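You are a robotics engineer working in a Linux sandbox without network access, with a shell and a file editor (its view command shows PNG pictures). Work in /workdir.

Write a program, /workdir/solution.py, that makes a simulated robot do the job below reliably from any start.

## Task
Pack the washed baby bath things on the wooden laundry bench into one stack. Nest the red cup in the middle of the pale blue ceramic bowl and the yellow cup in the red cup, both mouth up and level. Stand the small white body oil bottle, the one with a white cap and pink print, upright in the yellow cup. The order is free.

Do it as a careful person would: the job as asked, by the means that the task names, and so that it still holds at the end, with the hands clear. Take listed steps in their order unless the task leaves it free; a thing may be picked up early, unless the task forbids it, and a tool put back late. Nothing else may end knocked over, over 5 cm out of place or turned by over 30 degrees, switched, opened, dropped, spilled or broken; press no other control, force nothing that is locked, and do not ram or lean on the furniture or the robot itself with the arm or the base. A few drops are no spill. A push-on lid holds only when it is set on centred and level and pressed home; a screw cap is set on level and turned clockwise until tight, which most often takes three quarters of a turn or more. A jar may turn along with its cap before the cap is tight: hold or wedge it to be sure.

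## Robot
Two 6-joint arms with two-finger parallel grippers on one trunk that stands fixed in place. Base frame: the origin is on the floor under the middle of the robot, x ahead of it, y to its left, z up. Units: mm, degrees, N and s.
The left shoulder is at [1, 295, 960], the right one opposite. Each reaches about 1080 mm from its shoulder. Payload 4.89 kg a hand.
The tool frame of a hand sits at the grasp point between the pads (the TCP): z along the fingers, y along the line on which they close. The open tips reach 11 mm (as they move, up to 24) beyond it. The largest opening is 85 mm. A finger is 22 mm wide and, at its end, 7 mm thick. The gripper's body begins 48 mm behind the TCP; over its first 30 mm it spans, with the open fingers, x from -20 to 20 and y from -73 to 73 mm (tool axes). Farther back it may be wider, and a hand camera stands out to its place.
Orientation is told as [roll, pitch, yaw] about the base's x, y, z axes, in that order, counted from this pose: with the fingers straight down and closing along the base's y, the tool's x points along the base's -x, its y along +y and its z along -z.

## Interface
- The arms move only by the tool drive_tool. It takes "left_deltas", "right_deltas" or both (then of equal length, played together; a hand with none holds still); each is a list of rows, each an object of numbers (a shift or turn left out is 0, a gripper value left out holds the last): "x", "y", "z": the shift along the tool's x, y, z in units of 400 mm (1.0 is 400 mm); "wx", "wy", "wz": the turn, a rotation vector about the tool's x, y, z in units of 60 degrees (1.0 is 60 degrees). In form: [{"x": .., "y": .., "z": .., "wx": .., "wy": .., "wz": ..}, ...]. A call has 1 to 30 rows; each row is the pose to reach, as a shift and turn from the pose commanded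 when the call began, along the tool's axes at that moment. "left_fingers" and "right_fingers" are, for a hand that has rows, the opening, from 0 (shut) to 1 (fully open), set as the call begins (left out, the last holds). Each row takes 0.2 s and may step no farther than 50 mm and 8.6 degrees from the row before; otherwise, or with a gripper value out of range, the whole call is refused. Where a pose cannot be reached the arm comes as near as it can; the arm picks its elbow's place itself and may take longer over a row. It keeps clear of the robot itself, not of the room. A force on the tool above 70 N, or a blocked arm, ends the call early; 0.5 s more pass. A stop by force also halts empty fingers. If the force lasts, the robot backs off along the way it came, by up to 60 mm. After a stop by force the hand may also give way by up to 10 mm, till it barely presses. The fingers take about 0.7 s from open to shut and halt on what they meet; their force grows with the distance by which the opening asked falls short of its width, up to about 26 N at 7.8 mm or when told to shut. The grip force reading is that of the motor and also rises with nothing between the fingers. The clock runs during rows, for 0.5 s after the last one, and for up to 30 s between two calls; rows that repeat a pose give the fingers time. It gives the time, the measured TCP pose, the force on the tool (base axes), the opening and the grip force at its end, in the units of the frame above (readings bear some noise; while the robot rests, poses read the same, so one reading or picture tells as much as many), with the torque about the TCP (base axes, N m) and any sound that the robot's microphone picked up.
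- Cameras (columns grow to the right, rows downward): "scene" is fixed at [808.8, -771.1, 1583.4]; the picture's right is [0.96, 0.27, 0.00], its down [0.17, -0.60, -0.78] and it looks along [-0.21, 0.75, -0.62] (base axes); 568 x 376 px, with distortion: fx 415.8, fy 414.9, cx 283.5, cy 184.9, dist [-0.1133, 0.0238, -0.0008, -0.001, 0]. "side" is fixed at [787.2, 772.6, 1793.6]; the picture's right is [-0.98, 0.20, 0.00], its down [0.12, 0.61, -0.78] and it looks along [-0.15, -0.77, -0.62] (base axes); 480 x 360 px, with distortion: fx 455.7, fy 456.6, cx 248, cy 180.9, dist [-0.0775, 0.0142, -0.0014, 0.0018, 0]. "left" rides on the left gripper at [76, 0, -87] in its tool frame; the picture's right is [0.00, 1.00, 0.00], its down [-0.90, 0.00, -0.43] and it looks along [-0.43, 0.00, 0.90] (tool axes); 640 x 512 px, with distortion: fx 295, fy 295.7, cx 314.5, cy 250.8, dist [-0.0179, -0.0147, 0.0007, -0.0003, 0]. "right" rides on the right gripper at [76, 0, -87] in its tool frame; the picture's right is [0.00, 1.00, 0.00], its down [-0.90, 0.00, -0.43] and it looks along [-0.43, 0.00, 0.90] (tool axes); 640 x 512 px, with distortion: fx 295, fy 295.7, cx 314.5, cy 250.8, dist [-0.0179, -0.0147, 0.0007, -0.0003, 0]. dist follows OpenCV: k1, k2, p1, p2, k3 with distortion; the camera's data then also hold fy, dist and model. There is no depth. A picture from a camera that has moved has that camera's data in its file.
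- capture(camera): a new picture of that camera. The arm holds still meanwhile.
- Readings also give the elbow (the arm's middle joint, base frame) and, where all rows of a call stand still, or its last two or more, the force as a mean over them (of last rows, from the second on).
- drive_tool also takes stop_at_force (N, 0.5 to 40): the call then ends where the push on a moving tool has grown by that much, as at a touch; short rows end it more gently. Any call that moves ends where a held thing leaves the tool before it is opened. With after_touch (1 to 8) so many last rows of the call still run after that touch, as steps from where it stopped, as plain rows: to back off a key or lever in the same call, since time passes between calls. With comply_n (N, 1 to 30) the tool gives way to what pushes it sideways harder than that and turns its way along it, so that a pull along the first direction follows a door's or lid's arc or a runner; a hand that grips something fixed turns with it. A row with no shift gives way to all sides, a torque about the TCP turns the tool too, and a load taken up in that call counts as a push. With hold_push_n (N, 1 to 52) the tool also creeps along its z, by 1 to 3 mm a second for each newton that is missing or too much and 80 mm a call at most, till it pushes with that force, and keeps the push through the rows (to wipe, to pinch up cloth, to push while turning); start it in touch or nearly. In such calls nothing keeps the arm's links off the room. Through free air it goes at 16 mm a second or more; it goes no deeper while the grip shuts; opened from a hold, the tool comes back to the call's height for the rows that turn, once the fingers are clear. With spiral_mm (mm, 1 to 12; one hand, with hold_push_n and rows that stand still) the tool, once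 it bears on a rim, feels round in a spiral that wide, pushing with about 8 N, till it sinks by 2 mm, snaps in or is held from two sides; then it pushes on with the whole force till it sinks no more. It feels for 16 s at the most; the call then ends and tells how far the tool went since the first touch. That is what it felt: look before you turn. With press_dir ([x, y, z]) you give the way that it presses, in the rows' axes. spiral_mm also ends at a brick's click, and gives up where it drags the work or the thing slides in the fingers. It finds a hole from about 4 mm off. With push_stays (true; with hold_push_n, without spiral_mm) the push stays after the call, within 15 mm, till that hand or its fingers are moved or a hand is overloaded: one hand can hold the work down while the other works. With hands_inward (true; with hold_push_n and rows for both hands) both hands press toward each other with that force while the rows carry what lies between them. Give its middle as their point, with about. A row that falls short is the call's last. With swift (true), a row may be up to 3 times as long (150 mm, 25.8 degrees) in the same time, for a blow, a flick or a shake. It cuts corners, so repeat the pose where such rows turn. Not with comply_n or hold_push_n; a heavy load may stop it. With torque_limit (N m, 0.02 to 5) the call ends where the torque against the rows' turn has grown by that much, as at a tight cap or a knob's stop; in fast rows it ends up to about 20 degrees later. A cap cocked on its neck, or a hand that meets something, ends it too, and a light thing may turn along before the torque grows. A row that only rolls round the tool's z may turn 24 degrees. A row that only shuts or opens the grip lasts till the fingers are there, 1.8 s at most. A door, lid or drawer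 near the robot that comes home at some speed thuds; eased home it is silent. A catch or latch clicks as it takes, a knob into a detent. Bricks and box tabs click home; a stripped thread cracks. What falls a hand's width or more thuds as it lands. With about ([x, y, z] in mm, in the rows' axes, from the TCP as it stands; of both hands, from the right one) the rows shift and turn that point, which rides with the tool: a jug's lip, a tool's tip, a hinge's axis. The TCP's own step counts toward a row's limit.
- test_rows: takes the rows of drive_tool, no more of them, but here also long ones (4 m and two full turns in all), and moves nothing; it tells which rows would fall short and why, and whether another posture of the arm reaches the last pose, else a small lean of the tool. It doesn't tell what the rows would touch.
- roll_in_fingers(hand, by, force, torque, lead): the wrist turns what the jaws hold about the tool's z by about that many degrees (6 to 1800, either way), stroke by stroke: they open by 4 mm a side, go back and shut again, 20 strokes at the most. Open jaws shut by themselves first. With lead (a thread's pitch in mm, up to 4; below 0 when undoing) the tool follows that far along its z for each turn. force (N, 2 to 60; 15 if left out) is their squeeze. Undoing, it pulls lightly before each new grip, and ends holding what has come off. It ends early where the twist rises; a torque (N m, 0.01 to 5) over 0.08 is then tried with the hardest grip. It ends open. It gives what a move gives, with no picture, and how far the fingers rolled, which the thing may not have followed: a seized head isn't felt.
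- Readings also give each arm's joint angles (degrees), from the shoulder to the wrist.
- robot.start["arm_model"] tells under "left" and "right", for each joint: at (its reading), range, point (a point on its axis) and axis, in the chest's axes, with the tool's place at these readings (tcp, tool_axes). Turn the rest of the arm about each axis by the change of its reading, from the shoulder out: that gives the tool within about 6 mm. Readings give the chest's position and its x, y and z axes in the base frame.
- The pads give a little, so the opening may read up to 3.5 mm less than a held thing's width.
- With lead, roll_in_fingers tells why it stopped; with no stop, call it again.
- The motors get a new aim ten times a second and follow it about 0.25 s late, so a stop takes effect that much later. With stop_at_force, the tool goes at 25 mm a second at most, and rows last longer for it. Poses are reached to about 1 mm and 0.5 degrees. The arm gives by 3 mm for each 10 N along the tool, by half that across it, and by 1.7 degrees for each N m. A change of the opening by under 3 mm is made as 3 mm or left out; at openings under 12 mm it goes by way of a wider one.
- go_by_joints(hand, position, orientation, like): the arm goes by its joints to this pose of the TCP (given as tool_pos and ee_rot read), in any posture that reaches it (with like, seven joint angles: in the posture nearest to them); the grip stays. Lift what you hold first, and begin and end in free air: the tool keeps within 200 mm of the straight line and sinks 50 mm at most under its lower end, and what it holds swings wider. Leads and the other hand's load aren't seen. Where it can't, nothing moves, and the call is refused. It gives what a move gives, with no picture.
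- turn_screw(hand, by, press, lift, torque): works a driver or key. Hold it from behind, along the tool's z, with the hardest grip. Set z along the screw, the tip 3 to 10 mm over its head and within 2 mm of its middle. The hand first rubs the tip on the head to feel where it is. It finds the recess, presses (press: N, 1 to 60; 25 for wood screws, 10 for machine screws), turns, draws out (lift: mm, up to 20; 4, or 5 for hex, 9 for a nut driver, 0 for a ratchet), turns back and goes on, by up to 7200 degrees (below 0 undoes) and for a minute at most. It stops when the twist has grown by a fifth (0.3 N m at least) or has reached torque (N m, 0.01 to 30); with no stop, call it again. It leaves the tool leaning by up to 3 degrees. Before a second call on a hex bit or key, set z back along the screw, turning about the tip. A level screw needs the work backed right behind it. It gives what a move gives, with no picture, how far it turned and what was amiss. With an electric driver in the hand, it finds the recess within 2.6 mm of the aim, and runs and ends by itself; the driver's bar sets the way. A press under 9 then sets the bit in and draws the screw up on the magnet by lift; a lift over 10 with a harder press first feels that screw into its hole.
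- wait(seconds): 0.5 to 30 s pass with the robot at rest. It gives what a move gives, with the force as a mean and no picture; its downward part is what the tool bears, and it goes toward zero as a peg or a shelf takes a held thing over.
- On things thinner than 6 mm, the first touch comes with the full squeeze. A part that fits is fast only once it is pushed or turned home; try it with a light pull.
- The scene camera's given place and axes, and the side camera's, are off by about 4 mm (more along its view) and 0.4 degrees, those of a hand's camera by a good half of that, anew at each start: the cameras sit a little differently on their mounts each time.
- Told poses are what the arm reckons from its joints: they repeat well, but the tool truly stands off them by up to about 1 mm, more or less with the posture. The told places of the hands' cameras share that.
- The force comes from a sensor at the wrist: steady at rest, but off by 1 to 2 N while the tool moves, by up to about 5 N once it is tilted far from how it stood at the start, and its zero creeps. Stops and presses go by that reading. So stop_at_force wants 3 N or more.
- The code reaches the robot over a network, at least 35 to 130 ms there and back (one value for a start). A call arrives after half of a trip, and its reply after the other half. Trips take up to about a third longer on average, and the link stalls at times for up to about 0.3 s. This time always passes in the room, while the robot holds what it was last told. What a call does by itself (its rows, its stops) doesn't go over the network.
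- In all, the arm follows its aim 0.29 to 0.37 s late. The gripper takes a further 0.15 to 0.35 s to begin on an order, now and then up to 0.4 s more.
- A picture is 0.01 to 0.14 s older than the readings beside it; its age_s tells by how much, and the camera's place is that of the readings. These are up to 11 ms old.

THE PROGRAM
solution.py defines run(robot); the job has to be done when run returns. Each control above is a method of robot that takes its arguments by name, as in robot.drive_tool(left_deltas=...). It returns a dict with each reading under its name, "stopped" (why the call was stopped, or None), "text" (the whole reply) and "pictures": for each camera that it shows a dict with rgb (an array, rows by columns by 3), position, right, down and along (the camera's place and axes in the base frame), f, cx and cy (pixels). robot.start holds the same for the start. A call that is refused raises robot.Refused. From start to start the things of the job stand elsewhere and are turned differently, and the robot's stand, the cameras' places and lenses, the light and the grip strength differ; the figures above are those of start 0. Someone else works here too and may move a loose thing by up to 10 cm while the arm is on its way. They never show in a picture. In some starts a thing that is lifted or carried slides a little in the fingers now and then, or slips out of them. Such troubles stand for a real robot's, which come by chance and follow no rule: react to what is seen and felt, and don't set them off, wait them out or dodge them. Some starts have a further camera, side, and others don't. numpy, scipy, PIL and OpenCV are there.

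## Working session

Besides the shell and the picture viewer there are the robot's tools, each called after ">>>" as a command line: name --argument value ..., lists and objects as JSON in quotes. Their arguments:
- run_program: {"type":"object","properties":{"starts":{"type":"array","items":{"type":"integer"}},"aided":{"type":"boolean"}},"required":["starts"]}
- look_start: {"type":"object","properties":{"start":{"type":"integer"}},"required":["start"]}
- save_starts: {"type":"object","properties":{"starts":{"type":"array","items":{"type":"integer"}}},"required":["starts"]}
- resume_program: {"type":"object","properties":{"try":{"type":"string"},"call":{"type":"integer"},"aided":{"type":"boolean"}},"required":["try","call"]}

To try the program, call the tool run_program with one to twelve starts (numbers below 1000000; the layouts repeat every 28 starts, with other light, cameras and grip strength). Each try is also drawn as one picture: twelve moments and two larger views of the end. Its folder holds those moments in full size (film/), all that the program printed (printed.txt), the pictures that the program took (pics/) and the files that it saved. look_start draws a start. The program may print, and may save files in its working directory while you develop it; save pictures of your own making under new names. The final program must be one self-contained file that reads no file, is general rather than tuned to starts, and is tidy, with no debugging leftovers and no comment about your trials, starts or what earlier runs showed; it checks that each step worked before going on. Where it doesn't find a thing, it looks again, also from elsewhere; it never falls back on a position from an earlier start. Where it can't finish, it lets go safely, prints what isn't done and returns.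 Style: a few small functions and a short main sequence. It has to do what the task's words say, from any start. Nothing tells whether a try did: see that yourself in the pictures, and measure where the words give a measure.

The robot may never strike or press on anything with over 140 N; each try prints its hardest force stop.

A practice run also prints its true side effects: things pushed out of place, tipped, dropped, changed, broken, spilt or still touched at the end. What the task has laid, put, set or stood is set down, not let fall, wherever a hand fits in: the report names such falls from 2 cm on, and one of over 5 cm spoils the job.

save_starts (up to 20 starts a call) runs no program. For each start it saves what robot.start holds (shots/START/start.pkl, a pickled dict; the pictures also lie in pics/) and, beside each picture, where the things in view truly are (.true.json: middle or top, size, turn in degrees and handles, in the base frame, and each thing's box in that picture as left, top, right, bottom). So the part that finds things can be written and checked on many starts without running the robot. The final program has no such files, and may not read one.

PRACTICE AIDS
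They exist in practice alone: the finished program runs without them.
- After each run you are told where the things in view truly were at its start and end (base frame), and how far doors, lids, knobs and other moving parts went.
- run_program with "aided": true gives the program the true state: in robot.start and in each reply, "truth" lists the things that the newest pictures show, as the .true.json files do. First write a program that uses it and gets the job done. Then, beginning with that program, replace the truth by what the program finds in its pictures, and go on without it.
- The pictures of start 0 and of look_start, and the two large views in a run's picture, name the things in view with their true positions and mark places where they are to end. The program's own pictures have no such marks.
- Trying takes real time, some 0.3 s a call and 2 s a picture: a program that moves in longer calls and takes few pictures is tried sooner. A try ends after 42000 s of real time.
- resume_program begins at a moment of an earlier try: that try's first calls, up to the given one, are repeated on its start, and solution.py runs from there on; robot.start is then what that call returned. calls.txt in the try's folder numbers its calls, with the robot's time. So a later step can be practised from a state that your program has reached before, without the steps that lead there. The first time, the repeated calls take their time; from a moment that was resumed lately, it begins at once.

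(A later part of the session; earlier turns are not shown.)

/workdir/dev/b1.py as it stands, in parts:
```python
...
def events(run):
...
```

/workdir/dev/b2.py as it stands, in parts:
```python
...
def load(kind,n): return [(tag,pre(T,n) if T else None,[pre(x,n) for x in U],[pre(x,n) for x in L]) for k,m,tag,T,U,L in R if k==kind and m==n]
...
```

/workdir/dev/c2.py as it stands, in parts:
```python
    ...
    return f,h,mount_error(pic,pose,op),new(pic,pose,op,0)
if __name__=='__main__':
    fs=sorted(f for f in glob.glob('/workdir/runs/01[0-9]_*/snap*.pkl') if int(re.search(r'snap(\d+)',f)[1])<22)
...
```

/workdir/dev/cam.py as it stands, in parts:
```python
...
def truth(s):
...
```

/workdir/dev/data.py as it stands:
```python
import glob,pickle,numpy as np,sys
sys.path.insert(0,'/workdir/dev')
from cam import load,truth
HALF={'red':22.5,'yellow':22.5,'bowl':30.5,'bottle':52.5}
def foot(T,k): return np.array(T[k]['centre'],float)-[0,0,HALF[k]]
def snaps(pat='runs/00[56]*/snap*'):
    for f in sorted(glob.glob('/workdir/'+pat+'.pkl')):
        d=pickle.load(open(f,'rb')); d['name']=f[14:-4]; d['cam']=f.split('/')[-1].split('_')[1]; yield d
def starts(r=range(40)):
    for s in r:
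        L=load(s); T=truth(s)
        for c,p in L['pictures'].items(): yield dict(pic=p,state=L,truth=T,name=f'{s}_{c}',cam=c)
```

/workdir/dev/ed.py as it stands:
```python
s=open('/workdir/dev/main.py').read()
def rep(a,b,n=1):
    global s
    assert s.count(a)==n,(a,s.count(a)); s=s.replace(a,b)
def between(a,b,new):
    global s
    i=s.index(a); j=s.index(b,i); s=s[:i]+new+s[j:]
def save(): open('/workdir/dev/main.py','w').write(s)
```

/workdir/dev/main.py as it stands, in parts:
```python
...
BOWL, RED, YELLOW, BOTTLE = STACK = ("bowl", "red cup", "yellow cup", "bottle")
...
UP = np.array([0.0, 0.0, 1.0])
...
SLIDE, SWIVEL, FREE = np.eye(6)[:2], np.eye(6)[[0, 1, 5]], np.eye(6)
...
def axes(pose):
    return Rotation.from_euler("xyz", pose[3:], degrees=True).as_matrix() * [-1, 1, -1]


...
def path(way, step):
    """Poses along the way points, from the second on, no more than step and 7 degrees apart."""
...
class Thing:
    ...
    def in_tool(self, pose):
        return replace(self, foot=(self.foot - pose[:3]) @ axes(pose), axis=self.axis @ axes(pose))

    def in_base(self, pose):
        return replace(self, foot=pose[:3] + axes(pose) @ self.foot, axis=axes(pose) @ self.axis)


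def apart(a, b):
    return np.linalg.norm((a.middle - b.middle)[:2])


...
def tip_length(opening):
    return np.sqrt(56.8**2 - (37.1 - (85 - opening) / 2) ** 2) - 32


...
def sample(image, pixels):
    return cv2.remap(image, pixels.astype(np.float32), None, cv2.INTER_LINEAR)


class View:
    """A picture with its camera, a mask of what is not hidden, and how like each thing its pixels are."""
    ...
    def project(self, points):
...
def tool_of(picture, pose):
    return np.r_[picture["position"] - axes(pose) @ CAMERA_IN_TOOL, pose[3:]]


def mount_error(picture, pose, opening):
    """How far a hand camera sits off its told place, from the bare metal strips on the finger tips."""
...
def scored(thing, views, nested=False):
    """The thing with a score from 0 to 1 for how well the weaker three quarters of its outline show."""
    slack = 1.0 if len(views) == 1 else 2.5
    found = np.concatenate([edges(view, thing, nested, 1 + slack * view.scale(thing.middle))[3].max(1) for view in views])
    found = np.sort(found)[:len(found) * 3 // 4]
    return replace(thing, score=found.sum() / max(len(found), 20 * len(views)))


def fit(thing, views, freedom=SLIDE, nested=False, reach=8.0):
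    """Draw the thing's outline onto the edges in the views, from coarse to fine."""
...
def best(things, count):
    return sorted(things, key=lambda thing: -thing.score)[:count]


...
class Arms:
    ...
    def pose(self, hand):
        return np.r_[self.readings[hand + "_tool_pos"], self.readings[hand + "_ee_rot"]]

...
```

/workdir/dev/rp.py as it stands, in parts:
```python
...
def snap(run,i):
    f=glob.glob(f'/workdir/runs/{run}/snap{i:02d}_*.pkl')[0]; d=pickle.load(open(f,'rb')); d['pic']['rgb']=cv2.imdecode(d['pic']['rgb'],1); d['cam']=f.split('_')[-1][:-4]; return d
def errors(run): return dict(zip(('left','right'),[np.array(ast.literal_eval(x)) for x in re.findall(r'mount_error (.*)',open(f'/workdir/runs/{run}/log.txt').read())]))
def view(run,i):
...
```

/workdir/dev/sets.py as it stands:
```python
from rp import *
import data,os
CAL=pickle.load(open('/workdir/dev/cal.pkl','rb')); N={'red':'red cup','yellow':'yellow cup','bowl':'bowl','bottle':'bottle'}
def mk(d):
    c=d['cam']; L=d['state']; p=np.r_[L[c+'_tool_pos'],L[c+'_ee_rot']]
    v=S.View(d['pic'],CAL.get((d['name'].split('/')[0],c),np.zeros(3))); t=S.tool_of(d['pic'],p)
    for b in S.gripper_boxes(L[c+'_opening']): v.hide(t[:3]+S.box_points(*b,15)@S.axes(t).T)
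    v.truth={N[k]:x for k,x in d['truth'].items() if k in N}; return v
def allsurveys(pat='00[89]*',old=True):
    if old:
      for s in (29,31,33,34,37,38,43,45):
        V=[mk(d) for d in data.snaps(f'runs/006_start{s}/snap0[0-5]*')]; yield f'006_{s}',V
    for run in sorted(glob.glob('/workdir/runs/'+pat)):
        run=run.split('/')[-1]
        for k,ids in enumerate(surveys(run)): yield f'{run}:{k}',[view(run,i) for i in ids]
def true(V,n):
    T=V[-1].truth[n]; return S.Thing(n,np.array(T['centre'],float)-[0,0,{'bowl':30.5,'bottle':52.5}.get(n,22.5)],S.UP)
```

View /workdir/dev/m1.png

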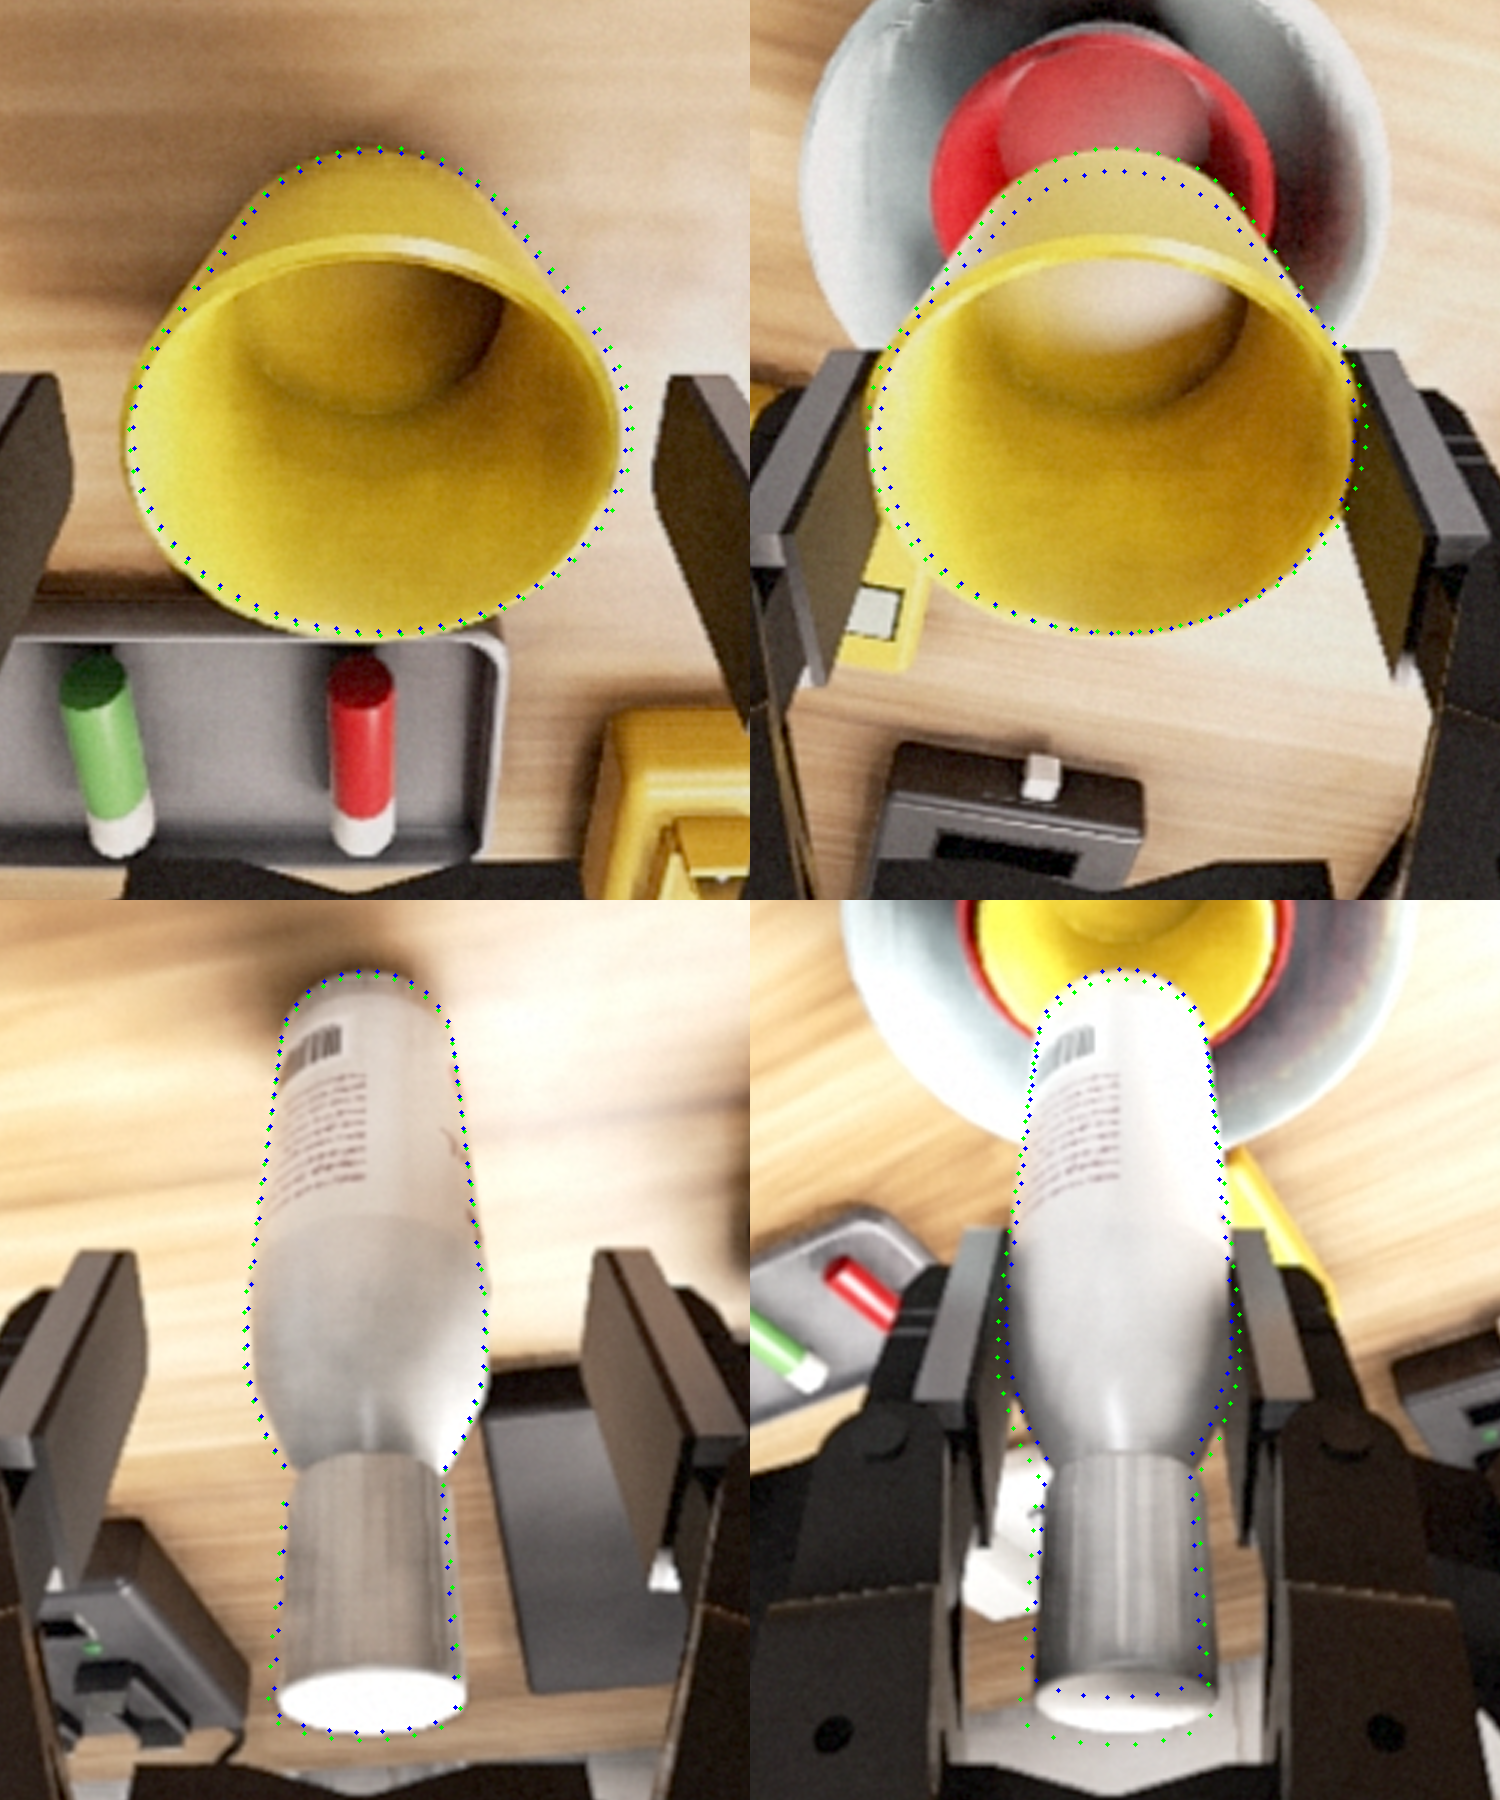

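```bash
cd /workdir/dev; cp main.py main_v4.py; python - <<'E'
import ed
from ed import rep,between,save
between('def mount_error','# ---------------------------------------------------------------- finding','''def mount_error(picture, pose, opening):
    """How far a hand camera sits off its told place, from the bare metal strips on the finger tips.

    Both long edges and the rear end of both strips have to show, each by itself."""
    low, high, back = opening / 2 + 2.1, opening / 2 + 7.5, tip_length(opening) - 37
    marks = [((10.7, s * y, z), (0, s * way, 0))
             for s in (1, -1) for y, way in ((low, 1), (high, -1)) for z in back + np.linspace(2, 17, 6)]
    marks += [((10.7, s * y, back), UP) for s in (1, -1) for y in np.linspace(low + 1, high - 1, 6)]
    spots, inward = np.array(marks).transpose(1, 0, 2) @ axes(pose).T
    view, error = View(picture), np.zeros(3)
    grey = view.rgb.mean(2)
    for pitch in (1.0, 0.2):
        trials = error + pitch * (np.indices((21, 21, 21)).reshape(3, -1).T - 10)
        places = tool_of(picture, pose)[:3] + spots - (trials @ view.axes)[:, None]
        gap = inward * (0.3 + pitch / 2)
        steps = sample(grey, view.project(places + gap)) - sample(grey, view.project(places - gap))
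        contrast = np.exp(np.log(np.maximum(steps.reshape(-1, 6, 6).mean(2), 0) + 5).mean(1))
        error = trials[contrast.argmax()]
    return error if contrast.max() > 20 else np.zeros(3)


''')
save()
E
# recalibrate cache for the replay tools
python - <<'E'
s=open('/workdir/dev/rp.py').read()
s=s.replace("def errors(run): return","""import functools
@functools.lru_cache(None)
def errors(run):
    out={}
    for i,h in enumerate(('left','right')):
        d=snap(run,i); L=d['state']; out[h]=S.mount_error(d['pic'],np.r_[L[h+'_tool_pos'],L[h+'_ee_rot']],L[h+'_opening'])
    return out
def errors_logged(run): return""")
open('/workdir/dev/rp.py','w').write(s)
E
cat > l2.py <<'E'
# real slides: true in-tool pose at the second sight vs at each hover picture
from sets import *
from b1 import events
out=[]
for run in sorted(glob.glob('/workdir/runs/0[01]*')):
    run=run.split('/')[-1]
    if run[:3]<'008' or not os.path.exists(f'/workdir/runs/{run}/log.txt'): continue
    ref=None
    for kind,n,i in events(run):
        if kind=='stack': continue
        try: d=snap(run,i)
        except Exception: continue
        h=d['cam']; L=d['state']; p=np.r_[L[h+'_tool_pos'],L[h+'_ee_rot']]; p=S.tool_of(d['pic'],p); T=d['truth'][n]
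        m=(np.array(T['centre'])-p[:3])@S.axes(p)
        if kind=='sight2': ref=(i,n,m,T['tilt'],p)
        elif kind=='sight1': ref=None
        elif kind=='load' and ref and ref[1]==n:
            dd=m-ref[2]; out.append((run,n,ref[0],i,dd,T['tilt']))
            if (np.abs(dd[[0,2]]).max()>2.6 or T['tilt']>3) and run[:3] not in('013','014'): print(run,n,ref[0],i,dd.round(1),T['tilt'],'pitch',ref[4][4].round(),p[4].round(),L[h+'_opening'])
print(len(out)); pickle.dump(out,open('l2.pkl','wb'))
E
timeout 500 python l2.py
```

```text
009_start107 bottle 24 26 [ 0.1  1.8 -0.8] 12 pitch -15.0 -3.0 28.7
009_start107 bottle 24 27 [-0.5  2.  -0.4] 12 pitch -15.0 -3.0 28.7
009_start107 bottle 24 28 [-0.4  1.7 -0.6] 13 pitch -15.0 -2.0 28.7
009_start107 bottle 24 29 [-0.9  2.  -0.2] 13 pitch -15.0 -2.0 28.7
009_start107 bottle 24 30 [-0.5  2.3 -1. ] 12 pitch -15.0 -3.0 28.7
009_start107 bottle 24 31 [-0.2  2.  -0.2] 13 pitch -15.0 -2.0 28.7
009_start107 bottle 24 32 [-0.1  1.9 -0.4] 13 pitch -15.0 -2.0 28.7
009_start107 bottle 24 33 [-0.5  1.3 -0.7] 12 pitch -15.0 -3.0 28.7
009_start107 bottle 24 34 [ 0.   1.7 -0.1] 12 pitch -15.0 -3.0 28.7
009_start107 bottle 24 35 [-0.8  1.7 -0.5] 13 pitch -15.0 -2.0 28.7
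009_start107 bottle 24 36 [-0.2  1.4 -0.4] 12 pitch -15.0 -3.0 28.7
009_start107 bottle 24 37 [-0.2  1.8 -0.9] 13 pitch -15.0 -2.0 28.7
009_start107 bottle 24 38 [-1.1  2.  -0.4] 13 pitch -15.0 -2.0 28.7
009_start107 bottle 24 39 [-1.   1.5 -0.4] 13 pitch -15.0 -2.0 28.7
009_start107 bottle 24 40 [-0.2  1.8 -0.2] 13 pitch -15.0 -3.0 28.7
009_start107 bottle 24 41 [-0.6  1.2 -0.4] 13 pitch -15.0 -2.0 28.7
009_start107 bottle 24 42 [-0.9  1.2  0. ] 12 pitch -15.0 -3.0 28.7
009_start107 bottle 24 43 [-1.   1.2  0.2] 13 pitch -15.0 -2.0 28.7
009_start107 bottle 24 44 [-0.5  1.9 -0.1] 13 pitch -15.0 -2.0 28.7
009_start107 bottle 24 45 [-0.9  1.1 -1. ] 13 pitch -15.0 -2.0 28.7
009_start107 bottle 24 46 [-1.   1.3 -0.3] 13 pitch -15.0 -3.0 28.7
009_start107 bottle 24 47 [-0.4  2.  -0. ] 13 pitch -15.0 -2.0 28.7
009_start107 bottle 24 48 [-1.   1.9 -1. ] 12 pitch -15.0 -3.0 28.7
009_start107 bottle 24 49 [-0.9  1.9  0.2] 13 pitch -15.0 -2.0 28.7
009_start107 bottle 24 50 [-1.2  1.   0.1] 13 pitch -15.0 -3.0 28.7
009_start107 bottle 24 51 [-0.8  1.2 -0. ] 13 pitch -15.0 -3.0 28.7
009_start107 bottle 24 52 [-1.   1.9 -0.7] 13 pitch -15.0 -2.0 28.7
009_start107 bottle 24 53 [-0.7  2.1 -0.9] 13 pitch -15.0 -2.0 28.7
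009_start107 bottle 24 54 [-1.   2.1 -0.7] 12 pitch -15.0 -3.0 28.7
009_start107 bottle 24 55 [-0.   1.5 -0.5] 13 pitch -15.0 -2.0 28.7
009_start107 bottle 24 56 [-0.1  1.9 -0.3] 13 pitch -15.0 -2.0 28.7
009_start107 bottle 24 57 [-1.2  1.5 -0.7] 13 pitch -15.0 -2.0 28.7
009_start107 bottle 24 58 [-0.8  1.8 -0.9] 13 pitch -15.0 -2.0 28.7
009_start107 bottle 24 59 [-0.8  1.1 -0.1] 13 pitch -15.0 -2.0 28.7
009_start107 bottle 24 60 [-1.2  1.1 -0.2] 13 pitch -15.0 -2.0 28.7
009_start107 bottle 24 61 [-0.8  1.1 -0.4] 13 pitch -15.0 -3.0 28.7
009_start107 bottle 24 62 [-1.1  1.6 -0.9] 12 pitch -15.0 -3.0 28.7
009_start107 bottle 24 63 [-0.6  1.6 -1. ] 13 pitch -15.0 -2.0 28.7
009_start107 bottle 24 64 [-0.   1.8 -0.5] 13 pitch -15.0 -2.0 28.7
009_start107 bottle 24 65 [-1.   1.7 -0.7] 13 pitch -15.0 -3.0 28.7
009_start107 bottle 24 66 [-0.8  1.9 -1. ] 13 pitch -15.0 -2.0 28.7
009_start107 bottle 24 67 [-0.4  1.1 -0.5] 12 pitch -15.0 -3.0 28.7
009_start107 bottle 24 68 [-1.1  1.8 -0.9] 13 pitch -15.0 -2.0 28.7
009_start107 bottle 24 69 [-1.1  1.4  0.1] 13 pitch -15.0 -2.0 28.7
009_start107 bottle 24 70 [-1.1  1.3 -0.1] 13 pitch -15.0 -3.0 28.7
009_start107 bottle 24 71 [-0.8  2.  -0.4] 13 pitch -15.0 -2.0 28.7
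009_start107 bottle 24 72 [-0.9  1.8 -0.3] 13 pitch -15.0 -2.0 28.7
010_start117 red cup 9 10 [-3.1  0.4 -5.2] 2 pitch -10.0 -10.0 69.2
010_start117 red cup 9 11 [-3.2  0.5 -4.8] 3 pitch -10.0 -8.0 69.2
010_start119 bottle 33 35 [ 1.1 -0.9  1.7] 9 pitch -25.0 58.0 28.4
010_start119 bottle 33 36 [ 0.4 -0.1  1.3] 9 pitch -25.0 58.0 28.4
015_start154 bottle 24 25 [0.7 0.5 3.4] 1 pitch -25.0 -25.0 28.3
015_start159 red cup 9 11 [2.3 6.  0.9] 6 pitch -10.0 -15.0 71.3
015_start159 bottle 24 26 [-1.   4.6 -0.5] 20 pitch -35.0 -16.0 29.3
015_start161 yellow cup 13 15 [-0.3 -0.7  0.7] 6 pitch 0.0 6.0 63.4
015_start161 bottle 18 20 [-0.4  1.1 -0.4] 9 pitch -15.0 -24.0 29.0
015_start161 bottle 18 21 [-0.2  0.1 -0.3] 9 pitch -15.0 -24.0 29.0
015_start161 bottle 18 22 [-0.6  0.5 -0.1] 9 pitch -15.0 -24.0 29.0
015_start161 bottle 18 23 [-0.4  0.  -0.1] 9 pitch -15.0 -24.0 29.0
015_start161 bottle 18 24 [-0.8  0.3 -0.2] 9 pitch -15.0 -24.0 29.0
015_start163 red cup 9 11 [-0.2 -4.1  1. ] 4 pitch -20.0 -16.0 71.2
231
```

```bash
cd /workdir/dev; cat > l3.py <<'E'
from sets import *
from main import *
from multiprocessing import Pool
EV=pickle.load(open('l2.pkl','rb')); seen=set(); E=[]
for e in EV:
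    if (e[0],e[2]) in seen or e[5]>2.5 or np.abs(e[4][[0,2]]).max()>2.6: continue
    seen.add((e[0],e[2])); E.append(e)
def job(e):
    run,n,i0,i=e[:4]; v0=view(run,i0); v=view(run,i)
    if v0.truth[n]['tilt']>1: return []
    t0=true([v0],n); b=fit(t0,[v0],reach=4)
    if apart(b,t0)>4: b=t0
    b=b.in_tool(v0.pose); b=replace(b,foot=b.foot*[1,0,1]).in_base(v.pose)
    x,y,z=axes(v.pose).T; h={BOTTLE:68}.get(n,42); pin=b.foot+h*b.axis
    out=[]
    for dz,rot in ((0,0),(8,0),(15,0),(-8,0),(0,10),(0,-10),(5,20),(5,-20)):
        ax=Rotation.from_rotvec(y*np.radians(rot)).apply(b.axis); s=replace(b,foot=pin-h*ax+dz*UP,axis=ax)
        F3=np.array([[*x,0,0,0],[*z,0,0,0],[0,0,0,*y]]); F4=np.vstack([F3,[*y,0,0,0]])
        r={}
        r['s0']=scored(s,[v]); r['s1']=fit(s,[v],FREE[:3],reach=1.2); r['sy']=fit(s,[v],F4[3:],reach=1.5)
        r['f3']=best([fit(replace(s,foot=s.foot+k*UP),[v],F3,reach=4) for k in (7,0,-7,-14)],1)[0]
        r['f4']=best([fit(replace(s,foot=s.foot+k*UP),[v],F4,reach=4) for k in (7,0,-7,-14)],1)[0]
        out.append((run,n,i,dz,rot,{k:(float(t.score),np.linalg.norm((t.foot-b.foot)[:2]),(t.foot-b.foot)[2],np.degrees(np.arccos(min(t.axis@b.axis,1))),np.linalg.norm(t.middle-s.middle)) for k,t in r.items()}))
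    return out
if __name__=='__main__':
    cv2.setNumThreads(1); print(len(E))
    with Pool(2) as p: R=sum(p.map(job,E),[])
    pickle.dump(R,open('l3.pkl','wb'))
E
time timeout 570 python l3.py
cat > l4.py <<'E'
import pickle,numpy as np
R=pickle.load(open('l3.pkl','rb'))
def ev(st,fk,ratio,floor,add=0):
    rows=[]
    for n in ('red cup','yellow cup','bottle'):
        row=[]
        for case in ((0,0),(8,0),(15,0),(-8,0),(0,10),(0,-10),(5,20),(5,-20)):
            X=[r[5] for r in R if r[1]==n and r[3:5]==case]; bad=0; acc=0
            for d in X:
                a=d[fk][0]>max(ratio*d[st][0]+add,floor); o=d[fk] if a else d['s0']; acc+=a
                bad+= o[1]>5 or abs(o[2])>9 or o[3]>7
            row.append(f'{bad:3d}({acc:2d})')
        print(f'  {n:10s} {len(X)}',' '.join(row))
for a in (('s0','f3',1.25,.3),('sy','f4',1.25,.5),('sy','f4',1.4,.5),('s1','f4',1.15,.5),('s1','f4',1.25,.5),('s1','f4',1.1,.6)):
    print(a); ev(*a)
for n in ('red cup','yellow cup','bottle'):
    X=[r[5] for r in R if r[1]==n and r[3:5]==(0,0)]
    for k in ('s0','sy','s1','f3','f4'): A=np.array([d[k] for d in X]); print(n,k,'score',np.percentile(A[:,0],[0,5,50]).round(2),'xy',np.percentile(A[:,1],[50,95,100]).round(1),'z',np.percentile(A[:,2],[0,50,100]).round(1),'tilt',np.percentile(A[:,3],[50,95,100]).round(1))
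E
python l4.py
```

```text
161
('s0', 'f3', 1.25, 0.3)
  red cup    55   9( 9)   9(55)   9(52)   6(54)  10(54)   9(55)   9(54)  10(55)
  yellow cup 54   1( 3)   1(54)   1(54)   2(54)   1(54)   2(54)   1(54)   1(54)
  bottle     48   0( 1)   6(46)   7(48)   5(43)  12(45)  28(25)  19(48)  28(39)
('sy', 'f4', 1.25, 0.5)
  red cup    55   0( 0)   9(55)   9(55)   9(54)  10(54)   9(55)   9(55)  10(55)
  yellow cup 54   0( 0)   0(49)   5(49)   0(49)   5(49)   5(50)   5(49)   5(49)
  bottle     48   0( 0)   1(47)   2(48)   0(41)   3(45)  31(17)  14(45)  26(37)
('sy', 'f4', 1.4, 0.5)
  red cup    55   0( 0)   9(55)   9(55)   9(54)  10(54)   9(55)   9(55)  10(55)
  yellow cup 54   0( 0)   0(49)   5(49)   0(49)   5(49)   5(50)   5(49)   5(49)
  bottle     48   0( 0)   1(34)   5(45)   0(35)  21(27)  35(13)  15(43)  26(35)
('s1', 'f4', 1.15, 0.5)
  red cup    55   1( 1)   2( 3)  47(15)   1( 1)  13(51)  24(35)   9(55)  10(55)
  yellow cup 54   0( 0)   0( 0)  49( 5)   0( 3)  36(18)  15(39)   5(49)   5(49)
  bottle     48   0( 0)   0(34)   6(44)   0(37)  23(25)  23(25)  17(38)  26(38)
('s1', 'f4', 1.25, 0.5)
  red cup    55   0( 0)   1( 2)  47(15)   0( 0)  29(33)  40(19)   9(55)  10(55)
  yellow cup 54   0( 0)   0( 0)  49( 5)   0( 3)  49( 5)  19(35)   6(48)   5(49)
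  bottle     48   0( 0)   0(23)   9(41)   0(23)  32(16)  35(13)  18(35)  26(33)
('s1', 'f4', 1.1, 0.6)
  red cup    55   1( 1)   2( 3)  46(16)   1( 1)  11(53)  13(47)   9(55)  10(55)
  yellow cup 54   0( 0)   0( 0)  49( 5)   0( 3)  30(24)  18(36)  14(40)  14(40)
  bottle     48   0( 0)   0(38)   4(46)   0(41)  21(27)  13(36)  14(39)  26(39)
red cup s0 score [0.07 0.16 0.88] xy [0. 0. 0.] z [-0.  0.  0.] tilt [0. 0. 0.]
red cup sy score [0.65 0.7  0.9 ] xy [0.6 7.5 7.9] z [-1.2 -0.   0. ] tilt [0. 0. 0.]
red cup s1 score [0.69 0.73 0.91] xy [1.1 7.3 7.4] z [-3.4 -0.9  0.1] tilt [0. 0. 0.]
red cup f3 score [0.34 0.41 0.91] xy [ 1.5 11.  14.8] z [-16.   -1.1   9.6] tilt [ 1.6 11.5 17. ]
red cup f4 score [0.7  0.79 0.91] xy [ 1.7  7.4 10. ] z [-6.3 -1.3 -0.4] tilt [1.5 2.8 5.7]
yellow cup s0 score [0.31 0.36 0.67] xy [0. 0. 0.] z [-0.  0.  0.] tilt [0. 0. 0.]
yellow cup sy score [0.3  0.36 0.67] xy [0.5 1.  1.6] z [-0.  0.  0.] tilt [0. 0. 0.]
yellow cup s1 score [0.34 0.4  0.67] xy [0.8 1.6 1.8] z [-3.2 -0.4  1.1] tilt [0. 0. 0.]
yellow cup f3 score [0.39 0.44 0.67] xy [0.6 2.2 5.9] z [-5.  -0.3  1.5] tilt [1.1 2.7 4.5]
yellow cup f4 score [0.4  0.44 0.67] xy [0.9 2.4 5.6] z [-5.3 -0.4  1.2] tilt [0.8 2.7 4.2]
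bottle s0 score [0.55 0.64 0.81] xy [0. 0. 0.] z [-0.  0.  0.] tilt [0. 0. 0.]
bottle sy score [0.73 0.76 0.85] xy [0.7 1.8 2. ] z [-0.  0.  0.] tilt [0. 0. 0.]
bottle s1 score [0.79 0.8  0.85] xy [1.4 2.8 3.2] z [-2.3  0.1  2.7] tilt [0. 0. 0.]
bottle f3 score [0.61 0.67 0.83] xy [0.9 4.3 5. ] z [-12.1  -1.2   1.4] tilt [ 2.   8.6 12.9]
bottle f4 score [0.76 0.77 0.84] xy [1.3 2.9 4.2] z [-6.5 -0.7  3.6] tilt [1.4 2.8 3.6]
real	2m0.584s
user	3m44.173s
sys	0m5.227s
```

```bash
cd /workdir/dev; python - <<'E'
import ed
from ed import rep,between,save
rep('''    freedom = np.array([[*x, 0, 0, 0], [*z, 0, 0, 0], [0, 0, 0, *y]])
    still = scored(arms.held.load.in_base(pose), [view])
''','''    freedom = np.array([[*y, 0, 0, 0], [*x, 0, 0, 0], [*z, 0, 0, 0], [0, 0, 0, *y]])
    still = fit(arms.held.load.in_base(pose), [view], freedom[:1], reach=1.5)
''')
rep("max(1.25 * still.score, 0.3)","max(1.25 * still.score, 0.45)")
save()
E
cat > s1.py <<'E'
# close sight: true score / error and rival scores
from sets import *
from b1 import events
from dataclasses import replace
from multiprocessing import Pool
def job(a):
    run,kind,n,i=a; rng=np.random.default_rng(i)
    try: v=view(run,i)
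    except Exception: return None
    if n not in v.truth or v.truth[n]['tilt']>2 or v.truth[n]['centre'][2]>(955 if n=='bottle' else 924): return None
    t=true([v],n)
    if np.linalg.norm((t.middle-v.pose[:3])[:2])>30: return None
    a=rng.uniform(0,7); tr=S.fit(replace(t,foot=t.foot+5*np.array([np.cos(a),np.sin(a),0])),[v],reach=5); riv=[0]
    for a in np.arange(8)*np.pi/4:
        x0=replace(t,foot=t.foot+rng.uniform(45,90)*np.array([np.cos(a),np.sin(a),0])); x=S.fit(x0,[v],reach=5)
        if S.apart(x,x0)<14: riv.append(x.score)
    return run,i,kind,n,tr.score,S.apart(tr,t),max(riv)
if __name__=='__main__':
    cv2.setNumThreads(1); J=[]
    for run in sorted(glob.glob('/workdir/runs/0*')):
        run=run.split('/')[-1]
        if run[:3]<'008' or run[:3] in ('013','014') or not os.path.exists(f'/workdir/runs/{run}/log.txt'): continue
        J+=[(run,k,n,i) for k,n,i in events(run) if k.startswith('sight') and not (run=='015_start163' and i>30)]
    with Pool(2) as p: R=[r for r in p.map(job,J) if r]
    st={}
    for r in R:
        st.setdefault(r[2:4],[]).append(r[4:])
        if r[4]<.55 or r[5]>4 or r[6]>.3: print(*r[:4],np.round(r[4:],2))
    for k,X in sorted(st.items()): X=np.array(X); print(k,len(X),'score',np.percentile(X[:,0],[0,5,50]).round(2),'err',np.percentile(X[:,1],[50,95,100]).round(1),'rival',np.percentile(X[:,2],[50,95,100]).round(2))
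E
time timeout 570 python s1.py
```

```text
008_start33 16 sight1 bottle [0.88 1.4  0.4 ]
008_start33 17 sight2 bottle [0.91 0.95 0.4 ]
009_start100 16 sight1 bottle [0.87 1.01 0.43]
009_start100 17 sight2 bottle [0.69 0.54 0.33]
009_start100 24 sight1 bottle [0.9  1.65 0.51]
009_start100 25 sight2 bottle [0.84 2.3  0.39]
009_start103 16 sight1 bottle [0.88 2.3  0.36]
009_start104 23 sight1 bottle [0.87 1.16 0.4 ]
009_start106 23 sight1 bottle [0.96 0.45 0.34]
009_start106 24 sight2 bottle [0.94 1.52 0.4 ]
010_start108 17 sight2 bottle [0.86 1.36 0.35]
010_start108 24 sight1 bottle [0.93 1.27 0.42]
010_start110 16 sight1 bottle [0.9  0.65 0.37]
010_start110 17 sight2 bottle [0.89 0.95 0.43]
010_start111 24 sight2 bottle [0.84 1.15 0.33]
010_start112 17 sight2 bottle [0.93 1.26 0.42]
010_start113 23 sight1 bottle [0.94 1.23 0.39]
010_start113 24 sight2 bottle [0.85 1.69 0.32]
010_start114 56 sight2 bottle [0.84 0.25 0.39]
010_start115 16 sight2 red cup [0.5  1.28 0.1 ]
010_start115 23 sight1 bottle [0.83 1.73 0.45]
010_start115 24 sight2 bottle [0.81 1.34 0.37]
010_start115 31 sight1 bottle [0.82 2.04 0.44]
010_start115 32 sight2 bottle [0.79 1.41 0.35]
010_start115 39 sight1 bottle [0.89 1.5  0.42]
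010_start115 40 sight2 bottle [0.81 0.65 0.37]
010_start117 17 sight1 bottle [0.95 0.9  0.45]
010_start118 16 sight1 bottle [0.83 1.93 0.39]
010_start118 17 sight2 bottle [0.77 2.29 0.45]
010_start118 24 sight1 bottle [0.85 2.08 0.45]
010_start118 25 sight2 bottle [0.81 2.13 0.31]
010_start118 32 sight1 bottle [0.88 1.74 0.39]
010_start118 33 sight2 bottle [0.87 1.98 0.37]
010_start118 40 sight1 bottle [0.88 2.13 0.39]
010_start118 41 sight2 bottle [0.85 2.12 0.5 ]
010_start118 48 sight1 bottle [0.82 2.2  0.43]
010_start118 49 sight2 bottle [0.79 2.33 0.51]
010_start118 56 sight1 bottle [0.86 2.02 0.43]
010_start118 57 sight2 bottle [0.82 2.07 0.38]
010_start118 64 sight1 bottle [0.79 1.55 0.38]
010_start118 65 sight2 bottle [0.85 2.05 0.33]
010_start118 72 sight1 bottle [0.82 1.92 0.47]
010_start118 73 sight2 bottle [0.84 2.34 0.46]
010_start119 44 sight2 bottle [0.86 0.97 0.31]
012_start107 23 sight1 bottle [0.79 0.16 0.36]
012_start114 23 sight1 bottle [0.7  0.09 0.35]
012_start118 16 sight1 bottle [0.81 2.24 0.42]
012_start118 17 sight2 bottle [0.75 2.37 0.39]
012_start119 17 sight2 bottle [0.86 1.35 0.31]
012_start120 16 sight1 bottle [0.81 2.14 0.36]
012_start120 17 sight2 bottle [0.83 6.87 0.32]
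012_start121 17 sight2 bottle [0.84 1.26 0.32]
012_start123 16 sight1 bottle [0.97 1.47 0.39]
012_start123 17 sight2 bottle [0.93 1.47 0.33]
012_start124 23 sight1 bottle [0.95 0.58 0.32]
012_start124 24 sight2 bottle [0.93 1.08 0.47]
015_start153 16 sight1 bottle [0.93 0.8  0.46]
015_start153 17 sight2 bottle [0.87 1.05 0.38]
015_start154 23 sight1 bottle [0.94 0.95 0.34]
015_start154 24 sight2 bottle [0.86 0.7  0.31]
015_start156 16 sight1 bottle [0.86 0.79 0.4 ]
015_start156 17 sight2 bottle [0.67 0.71 0.32]
015_start159 23 sight1 bottle [0.95 2.17 0.33]
015_start162 17 sight2 bottle [0.92 0.42 0.33]
('sight1', 'bottle') 59 score [0.56 0.62 0.88] err [1.2 2.2 2.8] rival [0.33 0.45 0.51]
('sight1', 'red cup') 43 score [0.73 0.82 0.87] err [1.2 2.1 2.9] rival [0.01 0.04 0.08]
('sight1', 'yellow cup') 45 score [0.73 0.76 0.89] err [1.2 2.4 2.5] rival [0.   0.07 0.13]
('sight2', 'bottle') 57 score [0.67 0.74 0.84] err [1.3 2.4 6.9] rival [0.31 0.46 0.51]
('sight2', 'red cup') 43 score [0.5  0.72 0.87] err [1.3 2.2 2.7] rival [0.06 0.14 0.16]
('sight2', 'yellow cup') 44 score [0.67 0.76 0.85] err [1.  2.1 2.4] rival [0.01 0.1  0.14]
real	0m33.818s
user	1m2.758s
sys	0m3.225s
```

```bash
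cd /workdir/dev; cp main.py main_v5.py; cat build.sh; sh build.sh; wc -l ../solution.py
```

```text
cd /workdir/dev; cat main.py harness.py > ../solution.py
955 ../solution.py
```

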